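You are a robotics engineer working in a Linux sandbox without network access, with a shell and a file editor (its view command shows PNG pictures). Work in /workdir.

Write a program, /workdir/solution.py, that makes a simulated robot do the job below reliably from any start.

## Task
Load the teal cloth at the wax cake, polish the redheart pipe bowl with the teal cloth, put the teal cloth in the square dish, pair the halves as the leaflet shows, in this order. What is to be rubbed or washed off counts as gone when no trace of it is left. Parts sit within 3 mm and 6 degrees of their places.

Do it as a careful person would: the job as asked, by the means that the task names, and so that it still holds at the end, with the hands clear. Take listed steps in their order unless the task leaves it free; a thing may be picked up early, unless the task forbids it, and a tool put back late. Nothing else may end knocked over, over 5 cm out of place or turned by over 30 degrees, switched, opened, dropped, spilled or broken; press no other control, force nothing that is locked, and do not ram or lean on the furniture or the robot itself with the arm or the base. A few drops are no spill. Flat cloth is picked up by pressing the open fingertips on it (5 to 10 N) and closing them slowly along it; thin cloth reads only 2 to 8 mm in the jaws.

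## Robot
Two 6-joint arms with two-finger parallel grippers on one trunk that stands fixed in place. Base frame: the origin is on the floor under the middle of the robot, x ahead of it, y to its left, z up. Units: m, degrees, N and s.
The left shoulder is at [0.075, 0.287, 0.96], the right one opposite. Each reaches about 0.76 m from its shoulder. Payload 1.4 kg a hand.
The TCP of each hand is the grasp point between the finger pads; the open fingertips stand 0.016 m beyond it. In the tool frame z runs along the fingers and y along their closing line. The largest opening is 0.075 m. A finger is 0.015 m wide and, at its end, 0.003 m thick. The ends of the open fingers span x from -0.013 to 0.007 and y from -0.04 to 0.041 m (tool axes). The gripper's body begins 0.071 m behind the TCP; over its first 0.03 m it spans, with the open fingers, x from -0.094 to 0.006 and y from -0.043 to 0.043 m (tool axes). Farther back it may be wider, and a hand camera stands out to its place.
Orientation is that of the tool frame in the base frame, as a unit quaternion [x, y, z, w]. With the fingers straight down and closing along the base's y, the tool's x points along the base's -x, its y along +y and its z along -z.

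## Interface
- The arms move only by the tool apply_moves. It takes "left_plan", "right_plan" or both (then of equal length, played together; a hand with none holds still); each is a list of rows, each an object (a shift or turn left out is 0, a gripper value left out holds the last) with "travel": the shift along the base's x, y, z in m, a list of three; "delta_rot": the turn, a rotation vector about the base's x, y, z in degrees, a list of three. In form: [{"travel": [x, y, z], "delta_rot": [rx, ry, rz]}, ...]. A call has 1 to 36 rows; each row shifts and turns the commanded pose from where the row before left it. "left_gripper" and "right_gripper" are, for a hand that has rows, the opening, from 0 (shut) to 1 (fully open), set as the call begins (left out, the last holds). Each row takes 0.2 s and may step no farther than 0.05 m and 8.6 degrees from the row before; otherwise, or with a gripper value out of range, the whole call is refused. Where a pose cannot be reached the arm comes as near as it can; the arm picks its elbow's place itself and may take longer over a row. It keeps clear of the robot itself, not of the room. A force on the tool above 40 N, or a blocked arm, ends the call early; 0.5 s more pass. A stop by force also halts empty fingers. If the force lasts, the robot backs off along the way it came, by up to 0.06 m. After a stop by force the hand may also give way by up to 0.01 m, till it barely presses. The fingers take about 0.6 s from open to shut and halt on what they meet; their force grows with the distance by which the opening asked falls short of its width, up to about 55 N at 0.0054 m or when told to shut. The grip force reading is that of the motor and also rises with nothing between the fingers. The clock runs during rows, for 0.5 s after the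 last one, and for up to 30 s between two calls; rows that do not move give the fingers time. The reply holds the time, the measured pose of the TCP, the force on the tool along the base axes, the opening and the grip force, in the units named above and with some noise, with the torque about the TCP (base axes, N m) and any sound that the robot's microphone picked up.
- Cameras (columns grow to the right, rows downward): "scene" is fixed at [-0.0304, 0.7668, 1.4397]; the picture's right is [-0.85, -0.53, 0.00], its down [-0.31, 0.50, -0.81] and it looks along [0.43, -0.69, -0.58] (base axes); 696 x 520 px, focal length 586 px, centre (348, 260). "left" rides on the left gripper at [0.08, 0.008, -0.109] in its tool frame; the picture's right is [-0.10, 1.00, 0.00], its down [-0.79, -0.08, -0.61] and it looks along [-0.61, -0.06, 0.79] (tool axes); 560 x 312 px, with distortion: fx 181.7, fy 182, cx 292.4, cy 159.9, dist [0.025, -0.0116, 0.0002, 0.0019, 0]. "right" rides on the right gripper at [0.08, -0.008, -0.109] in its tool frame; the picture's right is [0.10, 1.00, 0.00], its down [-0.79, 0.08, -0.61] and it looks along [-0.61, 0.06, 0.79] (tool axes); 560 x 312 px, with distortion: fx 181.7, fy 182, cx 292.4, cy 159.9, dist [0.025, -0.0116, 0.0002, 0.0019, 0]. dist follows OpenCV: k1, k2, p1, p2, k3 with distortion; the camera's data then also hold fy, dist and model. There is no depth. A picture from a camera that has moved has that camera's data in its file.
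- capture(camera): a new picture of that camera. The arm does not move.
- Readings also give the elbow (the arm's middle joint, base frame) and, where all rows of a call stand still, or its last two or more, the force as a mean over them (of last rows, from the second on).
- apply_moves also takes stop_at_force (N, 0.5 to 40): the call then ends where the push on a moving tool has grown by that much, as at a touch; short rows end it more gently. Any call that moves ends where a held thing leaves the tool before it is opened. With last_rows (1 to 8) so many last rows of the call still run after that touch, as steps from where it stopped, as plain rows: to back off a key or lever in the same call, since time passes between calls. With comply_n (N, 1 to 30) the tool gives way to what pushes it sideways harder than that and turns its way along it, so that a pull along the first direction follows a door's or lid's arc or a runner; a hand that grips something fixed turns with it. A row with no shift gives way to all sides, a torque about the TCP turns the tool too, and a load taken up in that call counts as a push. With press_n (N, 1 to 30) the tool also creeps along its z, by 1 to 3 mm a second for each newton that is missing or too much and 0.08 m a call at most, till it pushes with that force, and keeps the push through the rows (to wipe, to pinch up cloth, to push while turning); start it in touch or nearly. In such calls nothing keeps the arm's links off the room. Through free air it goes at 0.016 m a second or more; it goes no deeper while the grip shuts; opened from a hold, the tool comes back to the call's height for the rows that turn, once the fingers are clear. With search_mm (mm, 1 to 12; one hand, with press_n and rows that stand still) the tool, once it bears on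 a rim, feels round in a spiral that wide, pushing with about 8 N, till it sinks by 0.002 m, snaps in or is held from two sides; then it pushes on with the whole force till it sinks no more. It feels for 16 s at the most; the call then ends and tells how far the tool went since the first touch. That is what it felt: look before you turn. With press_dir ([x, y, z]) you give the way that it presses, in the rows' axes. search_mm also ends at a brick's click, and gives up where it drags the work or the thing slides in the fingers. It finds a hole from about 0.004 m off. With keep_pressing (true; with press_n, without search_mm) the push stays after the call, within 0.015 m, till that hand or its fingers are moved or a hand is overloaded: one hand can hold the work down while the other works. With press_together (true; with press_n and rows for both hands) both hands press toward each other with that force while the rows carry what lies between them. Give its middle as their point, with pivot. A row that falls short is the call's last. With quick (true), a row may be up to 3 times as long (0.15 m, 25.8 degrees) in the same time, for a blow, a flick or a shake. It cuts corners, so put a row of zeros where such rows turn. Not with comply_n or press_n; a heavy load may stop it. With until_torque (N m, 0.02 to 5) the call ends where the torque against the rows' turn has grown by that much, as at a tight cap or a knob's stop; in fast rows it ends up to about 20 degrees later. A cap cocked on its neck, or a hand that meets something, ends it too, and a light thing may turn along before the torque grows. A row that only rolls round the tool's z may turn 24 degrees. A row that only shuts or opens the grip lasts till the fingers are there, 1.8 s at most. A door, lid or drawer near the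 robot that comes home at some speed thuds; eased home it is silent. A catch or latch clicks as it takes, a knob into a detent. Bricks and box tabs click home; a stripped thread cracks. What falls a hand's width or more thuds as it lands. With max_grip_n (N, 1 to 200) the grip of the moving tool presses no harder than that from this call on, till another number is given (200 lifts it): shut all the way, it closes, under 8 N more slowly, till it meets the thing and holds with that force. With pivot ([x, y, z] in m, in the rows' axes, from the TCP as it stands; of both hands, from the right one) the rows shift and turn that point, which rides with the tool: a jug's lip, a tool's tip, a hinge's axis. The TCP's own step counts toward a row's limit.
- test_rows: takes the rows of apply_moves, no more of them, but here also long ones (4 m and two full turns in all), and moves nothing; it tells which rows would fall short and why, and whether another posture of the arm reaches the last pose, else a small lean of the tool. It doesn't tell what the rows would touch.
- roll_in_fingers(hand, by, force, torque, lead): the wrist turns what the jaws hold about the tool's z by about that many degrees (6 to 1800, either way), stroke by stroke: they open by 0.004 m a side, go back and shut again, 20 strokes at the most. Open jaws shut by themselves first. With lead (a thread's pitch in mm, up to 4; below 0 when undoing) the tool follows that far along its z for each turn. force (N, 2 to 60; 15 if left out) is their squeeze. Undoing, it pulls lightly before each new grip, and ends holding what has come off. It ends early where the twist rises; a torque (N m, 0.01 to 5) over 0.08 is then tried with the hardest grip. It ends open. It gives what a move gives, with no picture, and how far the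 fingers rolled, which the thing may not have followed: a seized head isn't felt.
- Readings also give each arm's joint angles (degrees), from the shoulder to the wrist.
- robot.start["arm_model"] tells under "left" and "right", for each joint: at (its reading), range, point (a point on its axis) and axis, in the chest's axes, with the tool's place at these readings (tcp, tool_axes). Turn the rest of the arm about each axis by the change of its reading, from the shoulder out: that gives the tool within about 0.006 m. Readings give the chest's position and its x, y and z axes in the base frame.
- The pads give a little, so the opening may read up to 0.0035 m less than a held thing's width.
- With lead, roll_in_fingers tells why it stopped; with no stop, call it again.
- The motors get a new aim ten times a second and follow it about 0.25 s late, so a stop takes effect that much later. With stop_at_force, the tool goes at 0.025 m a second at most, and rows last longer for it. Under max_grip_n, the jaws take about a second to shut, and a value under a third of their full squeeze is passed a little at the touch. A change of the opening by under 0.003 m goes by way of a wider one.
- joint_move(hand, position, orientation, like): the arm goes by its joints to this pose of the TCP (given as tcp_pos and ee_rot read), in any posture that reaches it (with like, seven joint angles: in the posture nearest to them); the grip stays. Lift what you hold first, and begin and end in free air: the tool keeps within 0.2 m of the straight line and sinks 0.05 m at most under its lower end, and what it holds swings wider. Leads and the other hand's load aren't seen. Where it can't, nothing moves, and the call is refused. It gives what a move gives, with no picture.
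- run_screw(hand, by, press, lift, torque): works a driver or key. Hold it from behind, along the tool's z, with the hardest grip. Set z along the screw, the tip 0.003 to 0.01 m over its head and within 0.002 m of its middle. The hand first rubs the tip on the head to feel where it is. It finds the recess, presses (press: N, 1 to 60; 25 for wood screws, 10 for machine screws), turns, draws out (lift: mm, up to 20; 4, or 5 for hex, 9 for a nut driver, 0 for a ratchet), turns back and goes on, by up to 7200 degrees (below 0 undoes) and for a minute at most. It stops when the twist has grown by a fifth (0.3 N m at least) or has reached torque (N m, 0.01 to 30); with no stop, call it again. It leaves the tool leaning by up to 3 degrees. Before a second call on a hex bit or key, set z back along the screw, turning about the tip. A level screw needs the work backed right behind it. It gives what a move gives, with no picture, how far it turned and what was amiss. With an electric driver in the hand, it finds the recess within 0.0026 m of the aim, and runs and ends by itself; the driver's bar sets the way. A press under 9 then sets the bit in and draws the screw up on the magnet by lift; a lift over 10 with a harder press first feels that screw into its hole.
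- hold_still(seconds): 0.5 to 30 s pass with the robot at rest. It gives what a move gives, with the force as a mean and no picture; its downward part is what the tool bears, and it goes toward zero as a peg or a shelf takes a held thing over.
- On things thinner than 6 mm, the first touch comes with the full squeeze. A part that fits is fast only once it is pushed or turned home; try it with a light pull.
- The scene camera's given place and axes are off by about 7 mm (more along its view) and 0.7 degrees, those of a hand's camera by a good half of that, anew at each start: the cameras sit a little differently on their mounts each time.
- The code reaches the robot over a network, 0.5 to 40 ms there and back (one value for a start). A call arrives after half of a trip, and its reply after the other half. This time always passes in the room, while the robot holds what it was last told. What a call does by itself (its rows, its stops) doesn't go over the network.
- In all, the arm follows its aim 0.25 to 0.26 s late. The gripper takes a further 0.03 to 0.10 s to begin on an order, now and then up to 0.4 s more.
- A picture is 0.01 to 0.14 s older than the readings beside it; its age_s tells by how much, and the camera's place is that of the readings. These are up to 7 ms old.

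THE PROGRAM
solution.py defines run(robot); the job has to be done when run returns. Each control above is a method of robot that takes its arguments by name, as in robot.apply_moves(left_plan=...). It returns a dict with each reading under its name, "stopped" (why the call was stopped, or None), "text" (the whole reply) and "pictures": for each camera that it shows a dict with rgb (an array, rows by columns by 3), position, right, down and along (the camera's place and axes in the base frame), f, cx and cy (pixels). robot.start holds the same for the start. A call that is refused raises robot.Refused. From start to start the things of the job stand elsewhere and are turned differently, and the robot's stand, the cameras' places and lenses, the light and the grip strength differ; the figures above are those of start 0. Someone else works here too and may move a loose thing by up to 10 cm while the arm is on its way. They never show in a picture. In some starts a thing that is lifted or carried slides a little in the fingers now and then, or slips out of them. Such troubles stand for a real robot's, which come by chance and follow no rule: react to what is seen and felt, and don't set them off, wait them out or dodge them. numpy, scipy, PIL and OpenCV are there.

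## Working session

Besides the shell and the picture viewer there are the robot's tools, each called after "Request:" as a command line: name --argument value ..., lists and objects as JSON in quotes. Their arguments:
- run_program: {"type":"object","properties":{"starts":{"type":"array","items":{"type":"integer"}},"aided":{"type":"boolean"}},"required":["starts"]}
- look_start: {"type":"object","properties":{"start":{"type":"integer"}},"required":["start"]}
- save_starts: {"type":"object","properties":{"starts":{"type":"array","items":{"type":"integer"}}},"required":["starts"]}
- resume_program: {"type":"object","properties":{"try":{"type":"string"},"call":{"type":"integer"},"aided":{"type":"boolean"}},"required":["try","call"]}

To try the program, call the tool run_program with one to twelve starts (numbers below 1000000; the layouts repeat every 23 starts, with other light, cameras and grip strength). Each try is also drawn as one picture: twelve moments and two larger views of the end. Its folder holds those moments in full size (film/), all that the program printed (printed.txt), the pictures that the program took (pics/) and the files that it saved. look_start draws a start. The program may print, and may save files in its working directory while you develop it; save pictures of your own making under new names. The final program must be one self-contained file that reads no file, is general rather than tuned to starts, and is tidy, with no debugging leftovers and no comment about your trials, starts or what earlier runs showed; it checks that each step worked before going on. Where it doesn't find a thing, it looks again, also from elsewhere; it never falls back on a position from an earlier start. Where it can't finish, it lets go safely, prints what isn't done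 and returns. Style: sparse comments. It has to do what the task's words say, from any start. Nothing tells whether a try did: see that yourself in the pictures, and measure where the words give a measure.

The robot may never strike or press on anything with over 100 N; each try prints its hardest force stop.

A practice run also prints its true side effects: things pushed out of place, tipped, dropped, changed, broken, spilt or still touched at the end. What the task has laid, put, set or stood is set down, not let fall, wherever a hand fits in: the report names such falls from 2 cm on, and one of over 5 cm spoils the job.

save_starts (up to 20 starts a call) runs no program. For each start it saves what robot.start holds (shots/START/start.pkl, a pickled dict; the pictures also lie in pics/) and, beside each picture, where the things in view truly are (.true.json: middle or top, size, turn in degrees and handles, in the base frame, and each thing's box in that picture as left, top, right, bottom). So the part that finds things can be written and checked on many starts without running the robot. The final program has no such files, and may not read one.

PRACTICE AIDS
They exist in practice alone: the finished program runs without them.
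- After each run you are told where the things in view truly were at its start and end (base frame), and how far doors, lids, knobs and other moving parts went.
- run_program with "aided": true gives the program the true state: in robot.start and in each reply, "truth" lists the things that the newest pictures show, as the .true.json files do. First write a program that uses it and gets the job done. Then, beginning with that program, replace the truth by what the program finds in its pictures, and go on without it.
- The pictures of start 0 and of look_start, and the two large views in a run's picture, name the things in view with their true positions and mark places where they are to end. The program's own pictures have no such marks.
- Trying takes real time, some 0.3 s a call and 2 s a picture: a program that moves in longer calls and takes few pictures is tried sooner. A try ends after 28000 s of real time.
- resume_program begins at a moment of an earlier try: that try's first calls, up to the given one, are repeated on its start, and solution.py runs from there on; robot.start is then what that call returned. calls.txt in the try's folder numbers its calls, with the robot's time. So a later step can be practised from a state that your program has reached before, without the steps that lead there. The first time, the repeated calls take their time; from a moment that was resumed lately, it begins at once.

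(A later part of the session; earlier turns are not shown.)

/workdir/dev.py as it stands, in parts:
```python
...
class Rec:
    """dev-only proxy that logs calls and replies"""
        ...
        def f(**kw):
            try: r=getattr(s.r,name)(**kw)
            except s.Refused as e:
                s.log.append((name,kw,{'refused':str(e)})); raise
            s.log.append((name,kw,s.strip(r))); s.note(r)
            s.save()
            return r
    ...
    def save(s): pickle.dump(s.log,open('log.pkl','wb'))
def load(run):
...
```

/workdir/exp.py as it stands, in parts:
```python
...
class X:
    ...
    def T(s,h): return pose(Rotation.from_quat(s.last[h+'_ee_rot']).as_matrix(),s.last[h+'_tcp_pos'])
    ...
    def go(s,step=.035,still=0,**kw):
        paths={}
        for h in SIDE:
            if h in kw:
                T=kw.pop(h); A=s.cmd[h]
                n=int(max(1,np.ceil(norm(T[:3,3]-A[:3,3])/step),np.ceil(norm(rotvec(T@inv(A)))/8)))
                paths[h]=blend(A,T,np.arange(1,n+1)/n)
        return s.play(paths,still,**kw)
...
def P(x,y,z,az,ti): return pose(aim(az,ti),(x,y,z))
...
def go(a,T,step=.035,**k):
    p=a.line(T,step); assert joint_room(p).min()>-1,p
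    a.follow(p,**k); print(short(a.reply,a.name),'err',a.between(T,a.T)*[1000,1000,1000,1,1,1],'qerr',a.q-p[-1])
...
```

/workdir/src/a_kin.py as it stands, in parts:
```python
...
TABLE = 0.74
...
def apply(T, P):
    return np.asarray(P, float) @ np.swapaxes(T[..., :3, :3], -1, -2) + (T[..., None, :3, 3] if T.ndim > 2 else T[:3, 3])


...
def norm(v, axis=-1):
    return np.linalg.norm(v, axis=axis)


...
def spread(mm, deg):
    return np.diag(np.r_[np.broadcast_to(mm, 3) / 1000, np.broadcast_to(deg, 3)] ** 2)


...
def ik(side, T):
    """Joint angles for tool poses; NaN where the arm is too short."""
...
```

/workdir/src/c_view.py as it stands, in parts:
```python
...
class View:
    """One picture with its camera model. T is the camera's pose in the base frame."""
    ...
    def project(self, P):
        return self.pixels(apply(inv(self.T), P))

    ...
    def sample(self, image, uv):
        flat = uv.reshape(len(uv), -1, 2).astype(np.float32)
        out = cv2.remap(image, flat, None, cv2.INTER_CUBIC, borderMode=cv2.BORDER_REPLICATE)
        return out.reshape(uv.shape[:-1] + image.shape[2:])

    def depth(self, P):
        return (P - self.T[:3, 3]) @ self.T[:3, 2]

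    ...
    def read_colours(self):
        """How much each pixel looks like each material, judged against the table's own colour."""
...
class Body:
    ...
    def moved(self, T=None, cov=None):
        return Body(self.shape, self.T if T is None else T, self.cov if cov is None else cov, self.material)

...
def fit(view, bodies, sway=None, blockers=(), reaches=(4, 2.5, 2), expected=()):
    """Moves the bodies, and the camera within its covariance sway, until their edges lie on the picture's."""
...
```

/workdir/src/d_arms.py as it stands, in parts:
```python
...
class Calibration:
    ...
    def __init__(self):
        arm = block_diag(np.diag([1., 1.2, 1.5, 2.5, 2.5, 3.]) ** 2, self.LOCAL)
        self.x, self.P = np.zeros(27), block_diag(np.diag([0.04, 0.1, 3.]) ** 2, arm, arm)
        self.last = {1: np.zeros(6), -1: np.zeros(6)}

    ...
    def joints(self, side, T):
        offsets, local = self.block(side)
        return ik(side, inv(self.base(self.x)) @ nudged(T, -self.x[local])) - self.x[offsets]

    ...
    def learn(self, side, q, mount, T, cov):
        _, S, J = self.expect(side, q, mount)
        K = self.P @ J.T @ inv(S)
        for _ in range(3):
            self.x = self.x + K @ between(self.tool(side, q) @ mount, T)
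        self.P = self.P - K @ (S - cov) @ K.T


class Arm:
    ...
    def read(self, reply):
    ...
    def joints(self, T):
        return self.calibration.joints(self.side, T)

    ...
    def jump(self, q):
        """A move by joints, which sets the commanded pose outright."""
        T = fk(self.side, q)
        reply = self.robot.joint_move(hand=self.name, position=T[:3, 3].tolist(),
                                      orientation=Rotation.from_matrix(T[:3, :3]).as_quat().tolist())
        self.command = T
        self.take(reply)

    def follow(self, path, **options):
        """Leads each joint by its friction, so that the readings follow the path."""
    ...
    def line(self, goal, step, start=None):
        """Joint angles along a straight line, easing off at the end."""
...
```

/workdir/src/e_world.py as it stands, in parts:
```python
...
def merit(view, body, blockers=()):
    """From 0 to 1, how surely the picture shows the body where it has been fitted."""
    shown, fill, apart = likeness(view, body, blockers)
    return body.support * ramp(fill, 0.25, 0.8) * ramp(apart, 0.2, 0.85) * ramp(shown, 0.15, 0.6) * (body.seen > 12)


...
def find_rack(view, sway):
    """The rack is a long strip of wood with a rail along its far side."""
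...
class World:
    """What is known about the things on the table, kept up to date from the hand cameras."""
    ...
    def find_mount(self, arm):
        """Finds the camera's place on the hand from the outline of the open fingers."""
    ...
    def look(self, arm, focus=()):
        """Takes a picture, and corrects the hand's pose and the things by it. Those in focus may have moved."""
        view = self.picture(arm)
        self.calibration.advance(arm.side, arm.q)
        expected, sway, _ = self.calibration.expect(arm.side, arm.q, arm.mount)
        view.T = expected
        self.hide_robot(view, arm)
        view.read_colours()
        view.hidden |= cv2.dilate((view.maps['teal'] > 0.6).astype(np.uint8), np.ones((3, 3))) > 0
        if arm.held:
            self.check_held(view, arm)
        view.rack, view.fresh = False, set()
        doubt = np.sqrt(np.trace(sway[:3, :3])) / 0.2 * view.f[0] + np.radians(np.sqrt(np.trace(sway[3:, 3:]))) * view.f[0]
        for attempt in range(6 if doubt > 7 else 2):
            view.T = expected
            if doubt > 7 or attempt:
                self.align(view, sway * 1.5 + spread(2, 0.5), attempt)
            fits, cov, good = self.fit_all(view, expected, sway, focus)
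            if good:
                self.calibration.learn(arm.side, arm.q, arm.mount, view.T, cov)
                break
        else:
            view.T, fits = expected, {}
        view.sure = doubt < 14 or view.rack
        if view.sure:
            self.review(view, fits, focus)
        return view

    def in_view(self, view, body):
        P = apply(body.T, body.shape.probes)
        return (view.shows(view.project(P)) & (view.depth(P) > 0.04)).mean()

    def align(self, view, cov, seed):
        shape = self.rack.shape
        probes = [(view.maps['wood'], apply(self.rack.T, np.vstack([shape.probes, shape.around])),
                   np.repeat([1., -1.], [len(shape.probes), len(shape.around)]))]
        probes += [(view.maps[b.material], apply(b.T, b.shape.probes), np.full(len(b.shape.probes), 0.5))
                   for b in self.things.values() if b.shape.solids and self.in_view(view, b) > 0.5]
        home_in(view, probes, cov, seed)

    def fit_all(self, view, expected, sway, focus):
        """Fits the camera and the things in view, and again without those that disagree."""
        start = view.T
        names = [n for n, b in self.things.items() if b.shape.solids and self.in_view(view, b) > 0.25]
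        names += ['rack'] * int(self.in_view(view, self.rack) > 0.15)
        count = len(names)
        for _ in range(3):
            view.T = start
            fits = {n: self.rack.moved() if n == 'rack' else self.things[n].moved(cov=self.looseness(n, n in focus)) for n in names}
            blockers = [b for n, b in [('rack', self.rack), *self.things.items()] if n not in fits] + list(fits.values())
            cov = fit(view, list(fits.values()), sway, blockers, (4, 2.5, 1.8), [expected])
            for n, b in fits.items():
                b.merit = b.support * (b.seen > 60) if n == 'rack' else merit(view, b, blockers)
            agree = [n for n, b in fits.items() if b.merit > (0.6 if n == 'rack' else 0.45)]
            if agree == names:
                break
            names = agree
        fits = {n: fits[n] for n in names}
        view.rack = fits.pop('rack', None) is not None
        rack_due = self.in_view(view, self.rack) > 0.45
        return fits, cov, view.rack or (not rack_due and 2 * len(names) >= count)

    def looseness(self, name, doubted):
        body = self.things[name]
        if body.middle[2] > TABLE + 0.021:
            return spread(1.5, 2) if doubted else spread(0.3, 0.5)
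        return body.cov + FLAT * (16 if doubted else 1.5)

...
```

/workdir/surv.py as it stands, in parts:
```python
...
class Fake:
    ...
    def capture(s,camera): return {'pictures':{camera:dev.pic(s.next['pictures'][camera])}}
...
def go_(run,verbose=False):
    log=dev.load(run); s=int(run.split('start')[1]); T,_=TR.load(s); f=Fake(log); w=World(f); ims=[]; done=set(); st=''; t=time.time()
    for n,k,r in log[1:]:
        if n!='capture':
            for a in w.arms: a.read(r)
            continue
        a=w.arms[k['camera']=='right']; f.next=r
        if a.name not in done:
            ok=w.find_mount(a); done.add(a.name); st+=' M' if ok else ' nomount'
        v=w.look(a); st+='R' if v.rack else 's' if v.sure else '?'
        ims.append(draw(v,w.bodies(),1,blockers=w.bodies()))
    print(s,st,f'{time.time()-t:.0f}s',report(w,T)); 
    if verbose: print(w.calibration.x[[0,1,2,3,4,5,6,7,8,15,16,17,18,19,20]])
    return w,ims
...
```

View /workdir/v/a.jpg

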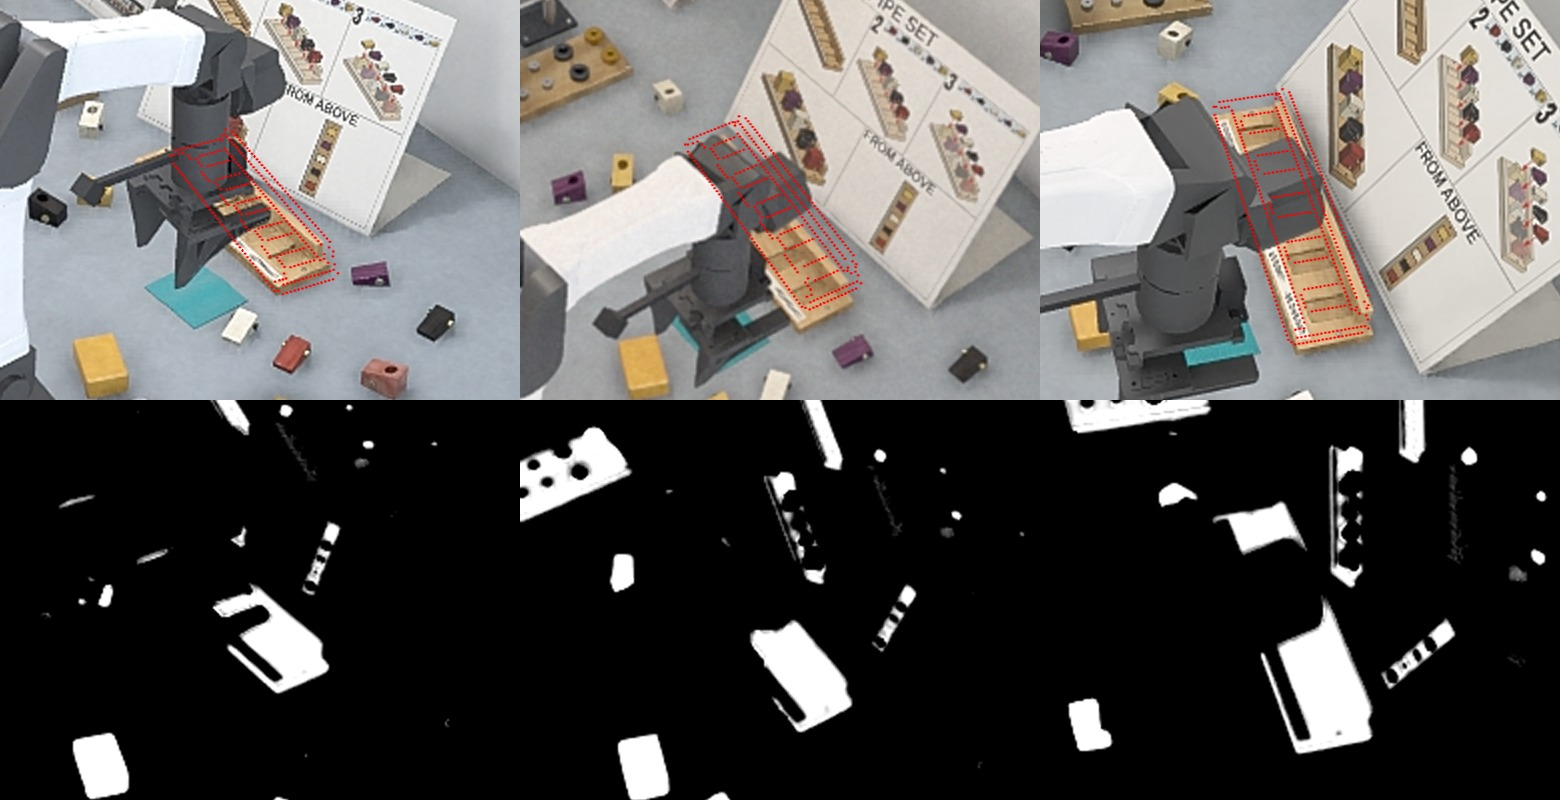

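```bash
cd /workdir && python3 - <<'E'
s=open('src/e_world.py').read()
old=s[s.index("        view.rack, view.fresh = False, set()"):s.index("        if view.sure:\n")]
new='''        view.fresh = set()
        doubt = np.sqrt(np.trace(sway[:3, :3])) / 0.2 * view.f[0] + np.radians(np.sqrt(np.trace(sway[3:, 3:]))) * view.f[0]
        best = (0., expected, {}, None)
        for attempt in range(8 if doubt > 14 else 4):
            view.T = expected
            if doubt > 7 or attempt:
                self.align(view, sway * 1.5 + spread(2, 0.5), attempt)
            best = max(best, self.fit_all(view, expected, sway, focus), key=lambda fitted: fitted[0])
            if best[0] > 0.8 or attempt > 1 and best[0] > 0.72:
                break
        view.score, view.T, fits, cov = best
        if view.score > 0.65:
            self.calibration.learn(arm.side, arm.q, arm.mount, view.T, cov)
        else:
            view.T, fits = expected, {}
        view.rack = fits.pop('rack', None) is not None
        view.sure = doubt < 14 or view.rack
'''
s=s.replace(old,new)
old=s[s.index("        count = len(names)\n"):s.index("    def looseness")]
new='''        weights = {n: 5. * self.in_view(view, self.rack) if n == 'rack' else 0.3 * self.things[n].trust for n in names}
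        for _ in range(3):
            view.T = start
            fits = {n: self.rack.moved() if n == 'rack' else self.things[n].moved(cov=self.looseness(n, n in focus)) for n in names}
            blockers = [b for n, b in [('rack', self.rack), *self.things.items()] if n not in fits] + list(fits.values())
            cov = fit(view, list(fits.values()), sway, blockers, (4, 2.5, 1.8), [expected])
            for n, b in fits.items():
                b.merit = b.support * (b.seen > 60) if n == 'rack' else merit(view, b, blockers)
            agree = [n for n, b in fits.items() if b.merit > (0.6 if n == 'rack' else 0.45)]
            if agree == names:
                break
            names = agree
        score = sum(weights[n] * fits[n].support for n in names) / (sum(weights.values()) + 1e-6)
        return score, view.T, {n: fits[n] for n in names}, cov

'''
s=s.replace(old,new)
open('src/e_world.py','w').write(s)
s=open('src/d_arms.py').read()
s=s.replace("np.diag([0.04, 0.1, 3.])","np.diag([0.012, 0.012, 0.7])")
open('src/d_arms.py','w').write(s)
s=open('surv.py').read()
s=s.replace("w=World(f); ims","w=World(f); v=View(f.start['pictures']['scene']); v.read_colours(); w.rack=find_rack(v,spread(7,.6)).moved(cov=spread(.01,.01)); ims")
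s=s.replace("st+='R' if v.rack else 's' if v.sure else '?'","st+=('R' if v.rack else 's' if v.sure else '?')+f'{v.score*100:.0f}'")
open('surv.py','w').write(s)
E
timeout 550 python3 surv.py 2 11 12 14 19 6
```

```text
2  MR87R79R85R88R80R86R86R85 MR87R84R88R81R82R86R86R81 25s boxB 2/-0/0.93 purB 3/-0/0.93 holB 4/2/0.64 eboB 3/-0/0.95 redB 3/-0/0.90 boxS 2/-1/0.96 purS 2/0/0.94 holS 1/-0/0.95 eboS 3/-1/0.85 redS 3/-1/0.96 waxW 4/-0/0.90 disD 5/-1/0.84 cloth 1 4 [0.09 0.1 ]
11  MR85R81R84s81R82R87R88R81 MR85R79R83R84R83R87R82R81 23s boxB 9/1/0.69 purB 1/-0/0.99 holB 3/-1/0.87 eboB 1/-0/0.98 redB 2/1/0.88 boxS 1/-1/0.96 purS 2/-1/0.90 holS 1/1/0.96 eboS 3/0/0.85 redS 1/0/0.94 waxW 1/-1/0.79 disD 3/-1/0.87 cloth 1 4 [0.09 0.1 ]
12  MR83R76R78R91R82R88R83R83 MR78R75s90R79s88R82R82s64 23s boxB 2/0/0.91 purB 3/0/0.89 holB 2/0/0.93 eboB 1/-0/0.83 redB 0/-1/0.92 boxS 6/-1/0.55 purS 1/1/0.57 holS 1/-0/0.94 eboS 2/-0/0.89 redS 1/1/0.87 waxW 2/-0/0.60 disD 2/0/0.75 cloth 1 4 [0.09 0.1 ]
14  MR72R72s65R78R75R80R75R76 MR84R87R84R84R87R88R88R84 27s boxB 1/-1/0.91 purB 2/0/0.85 holB 3/-1/0.78 eboB 2/0/0.96 redB 2/-1/0.92 boxS 4/-1/0.73 purS 2/1/0.90 holS 1/0/0.95 eboS 2/1/0.94 redS 1/0/0.74 waxW 1/1/0.86 disD 2/-0/0.43 cloth 2 4 [0.09 0.1 ]
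19  MR90R86R82R89R87R85R89R81 MR76R81s84R77s85R80R82R68 28s boxB 3/-1/0.79 purB 4/-0/0.88 holB 2/-1/0.69 eboB 4/-1/0.91 redB 5/0/0.92 boxS 3/0/0.93 purS 2/-0/0.91 holS 1/1/0.89 eboS 2/-0/0.84 redS 1/-0/0.97 waxW 4/1/0.75 disD 8/0/0.75 cloth 2 3 [0.09 0.1 ]
6  MR84R69R82s86R80R85R85R81 MR83R80R84R82R81R87R84R83 30s boxB 1/-1/0.96 purB 1/-1/0.97 holB 3/-0/0.89 eboB 1/-1/0.95 redB 1/-1/0.83 boxS 1/-1/0.95 purS 1/1/0.96 holS 0/0/0.94 eboS 3/-1/0.88 redS 1/1/0.78 waxW 1/0/0.80 disD 2/0/0.94 cloth 1 4 [0.09 0.1 ]
```

```bash
cd /workdir && cat > solution.py <<'E'
import sys; sys.path[:0]=['/workdir']
from exp import *
def run(robot):
    r=dev.Rec(robot); w=World(r)
    for a in w.arms: a.jump(ik(a.side,P(.27,a.side*.36,.93,0,10)))
    v=View(r.capture(camera='scene')['pictures']['scene']); v.read_colours(); w.rack=find_rack(v,spread(7,.6)).moved(cov=spread(.01,.01))
    a=w.left
    def to(T):
        q=a.joints(T); n=int(np.ceil(np.abs(q-a.q).max()/7)); a.follow(a.q+np.r_[np.arange(1,n)/n,1-.3/n,1][:,None]*(q-a.q))
    to(P(.44,.12,.93,-25,32)); w.find_mount(a); w.look(a)
    print('mount',a.mount[:3,3]*1e3)
    for tilt in (64,):
        to(P(.50,.13,.87,0,tilt)); w.look(a)
        a.go(P(.50,.13,.80,0,tilt),.015); w.look(a)
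        for z in np.arange(.792,.755,-.004):
            a.go(P(.50,.13,z,0,tilt),.005); v=w.look(a)
            print(f'{z:.3f} cam h {(v.T[2,3]-TABLE)*1e3:.1f} tip h {(apply(a.T,TIP)[2]-TABLE)*1e3:.1f} tilt {np.degrees(np.arccos(-a.T[2,2])):.1f} score {v.score:.2f}',a.force)
        r.capture(camera='scene')
        a.go(P(.50,.13,.87,0,tilt))
E
cat > t1.py <<'E'
from surv import *
import e_world
ims=[]
for s in ('11','2','12'):
    log=dev.load('009_start'+s); f=Fake(log); w=World(f); v=View(f.start['pictures']['scene']); v.read_colours(); w.rack=find_rack(v,spread(7,.6)).moved(cov=spread(.01,.01)); done=set()
    for n,k,r in log[1:]:
        if n!='capture':
            for a in w.arms: a.read(r)
            continue
        a=w.arms[k['camera']=='right']; f.next=r
        if a.name not in done: w.find_mount(a); done.add(a.name)
        v=w.look(a)
        for nm in v.fresh:
            if ' ' in nm and nm.split()[0] in ('holly','boxwood','redheart'):
                b=w.things[nm]; d=v.T[:3,3]-b.middle; side=abs(d@b.T[:3,1])/norm(d)
                if v.depth(b.middle)<.19 and side>.55 and b.merit>.8:
                    # rectified side face
                    sg=np.sign(d@b.T[:3,1]); X,Z=np.meshgrid(np.arange(-28,28,.2),np.arange(40,-4,-.2))
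                    Pp=np.stack([X,X*0+sg*16.5,Z],-1)/1e3; im=v.sample(v.rgb,v.project(apply(b.T,Pp))).clip(0,255)[...,::-1].astype(np.uint8).copy()
                    c=STUD[nm.split()[1]]*1e3; cv2.circle(im,(int((c[0]+28)*5),int((40-c[2])*5)),31,(0,255,0),1); cv2.line(im,(0,200),(280,200),(0,255,0),1)
                    ims.append((nm.split()[1],-side/v.depth(b.middle),im))
o=[]
for k in ('bowl','stem'): o+=[i[2] for i in sorted([i for i in ims if i[0]==k],key=lambda i:i[1])[:5]]
print(len(o)); save(o,5)
E
python3 t1.py
```

```text
0Traceback (most recent call last):
  File "/workdir/t1.py", line 24, in <module>
    print(len(o)); save(o,5)
                   ~~~~^^^^^
  File "/workdir/vis.py", line 22, in save
    def save(ims,cols): mos.mosaic(ims,'v/a.jpg',cols,1)
                        ~~~~~~~~~~^^^^^^^^^^^^^^^^^^^^^^
  File "/workdir/mos.py", line 11, in mosaic
    h=max(i.shape[0] for i in ims); w=max(i.shape[1] for i in ims)
ValueError: max() iterable argument is empty
```

Request:
run_program --starts '[0]' --aided true

```text
start 0: the program crashed; ended at 47 s after 23 calls; force stops 1, the hardest at 40 N; side effects: none; picture: runs/010_start0/film.png
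truly, at the start (base frame, m): teal cloth middle [0.455, 0.002, 0.742], its own corners [[0.408, 0.049, 0.742], [0.417, -0.05, 0.742], [0.501, -0.044, 0.742], [0.492, 0.055, 0.742]], 100% lying open; wax cake middle [0.429, -0.115, 0.755], turned 23.0 degrees; redheart pipe bowl middle [0.343, -0.306, 0.757], turned -136.0 degrees; square dish top [0.27, -0.134, 0.744], turned -99.0 degrees; boxwood pipe bowl middle [0.445, 0.311, 0.757], turned -57.0 degrees; boxwood pipe stem middle [0.55, -0.263, 0.745], turned -21.0 degrees; purpleheart pipe bowl middle [0.504, 0.418, 0.757], turned 29.0 degrees; purpleheart pipe stem middle [0.598, -0.115, 0.745], turned -29.0 degrees; holly pipe bowl middle [0.591, 0.424, 0.757], turned 133.0 degrees; holly pipe stem middle [0.523, -0.109, 0.745], turned 5.0 degrees; ebony pipe bowl middle [0.407, 0.244, 0.757], turned 2.0 degrees; ebony pipe stem middle [0.632, -0.183, 0.745], turned 20.0 degrees; redheart pipe stem middle [0.519, -0.185, 0.745], turned 17.0 degrees; square dish middle [0.27, -0.134, 0.748], turned -99.0 degrees
truly, at the end (base frame, m): teal cloth middle [0.455, 0.002, 0.742], its own corners [[0.408, 0.049, 0.742], [0.417, -0.05, 0.742], [0.501, -0.044, 0.742], [0.492, 0.055, 0.742]], 100% lying open; wax cake middle [0.429, -0.115, 0.755], turned 23.0 degrees; redheart pipe bowl middle [0.343, -0.306, 0.757], turned -136.0 degrees; square dish top [0.27, -0.134, 0.744], turned -99.0 degrees; boxwood pipe bowl middle [0.445, 0.311, 0.757], turned -57.0 degrees; boxwood pipe stem middle [0.55, -0.263, 0.745], turned -21.0 degrees; purpleheart pipe bowl middle [0.504, 0.418, 0.757], turned 29.0 degrees; purpleheart pipe stem middle [0.598, -0.115, 0.745], turned -29.0 degrees; holly pipe bowl middle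 [0.591, 0.424, 0.757], turned 133.0 degrees; holly pipe stem middle [0.523, -0.109, 0.745], turned 5.0 degrees; ebony pipe bowl middle [0.407, 0.244, 0.757], turned 2.0 degrees; ebony pipe stem middle [0.632, -0.183, 0.745], turned 20.0 degrees; redheart pipe stem middle [0.519, -0.185, 0.745], turned 17.0 degrees; leaflet middle [0.746, 0.186, 0.873], turned -88.0 degrees; square dish middle [0.27, -0.134, 0.748], turned -99.0 degrees; large drill bush middle [0.515, 0.485, 0.758], turned -90.0 degrees
mount [  81.98   10.03 -112.92]
0.792 cam h 26.8 tip h 44.1 tilt 64.6 score 0.05 [-4.4  2.3  4. ]
0.788 cam h 22.3 tip h 37.6 tilt 63.8 score 0.05 [ 2.2 -0.9  4.5]
0.784 cam h 23.7 tip h 37.1 tilt 63.1 score 0.72 [-4.3  2.2  4.9]
0.780 cam h 16.7 tip h 31.2 tilt 63.5 score 0.71 [2.4 0.7 6.9]
0.776 cam h 16.4 tip h 31.8 tilt 63.9 score 0.72 [-0.5  1.  15.3]
0.772 cam h 16.2 tip h 31.6 tilt 63.9 score 0.72 [-13.3   7.3  28.6]
Traceback (most recent call last):
  File "solution.py", line 16, in run
    a.go(P(.50,.13,z,0,tilt),.005); v=w.look(a)
    ~~~~^^^^^^^^^^^^^^^^^^^^^^^^^^
  File "/workdir/src/d_arms.py", line 165, in go
    self.follow(self.line(goal, step), **options)
    ~~~~~~~~~~~^^^^^^^^^^^^^^^^^^^^^^^^^^^^^^^^^^
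  File "/workdir/src/d_arms.py", line 145, in follow
    self.send(commands, **options)
    ~~~~~~~~~^^^^^^^^^^^^^^^^^^^^^
  File "/workdir/src/d_arms.py", line 116, in send
    self.take(reply)
    ~~~~~~~~~^^^^^^^
  File "/workdir/src/d_arms.py", line 101, in take
    raise Trouble(f'the {self.name} arm was stopped: {reply["stopped"]}')
d_arms.Trouble: the left arm was stopped: stopped in row 4 (left hand): the force on the tool passed its limit at 40 N (the readings are from after the stop); the commanded pose is now the measured one
```

View /workdir/v/a.jpg

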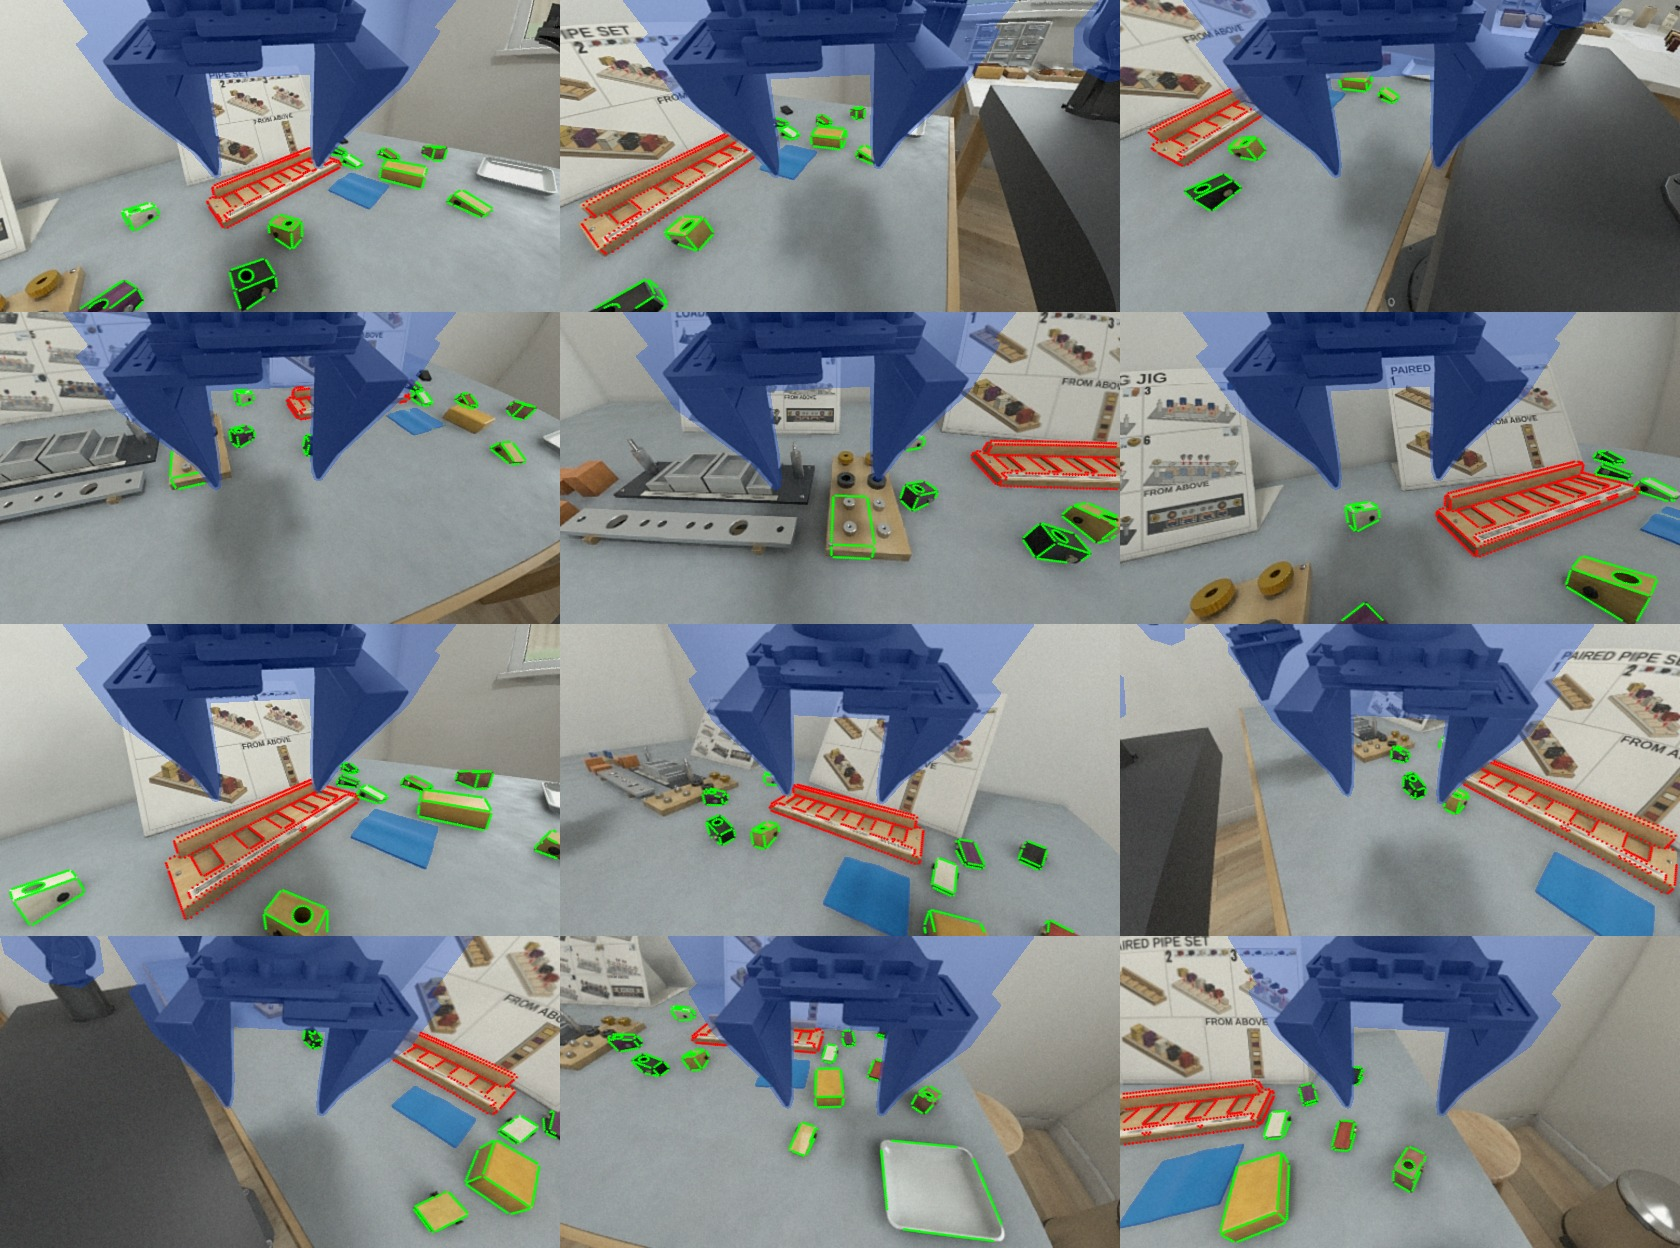

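```bash
cd /workdir && sed -i 's/v.depth(b.middle)<.19 and side>.55 and b.merit>.8/v.depth(b.middle)<.26 and side>.4 and b.merit>.7/' t1.py && python3 t1.py
```

```text
10
```

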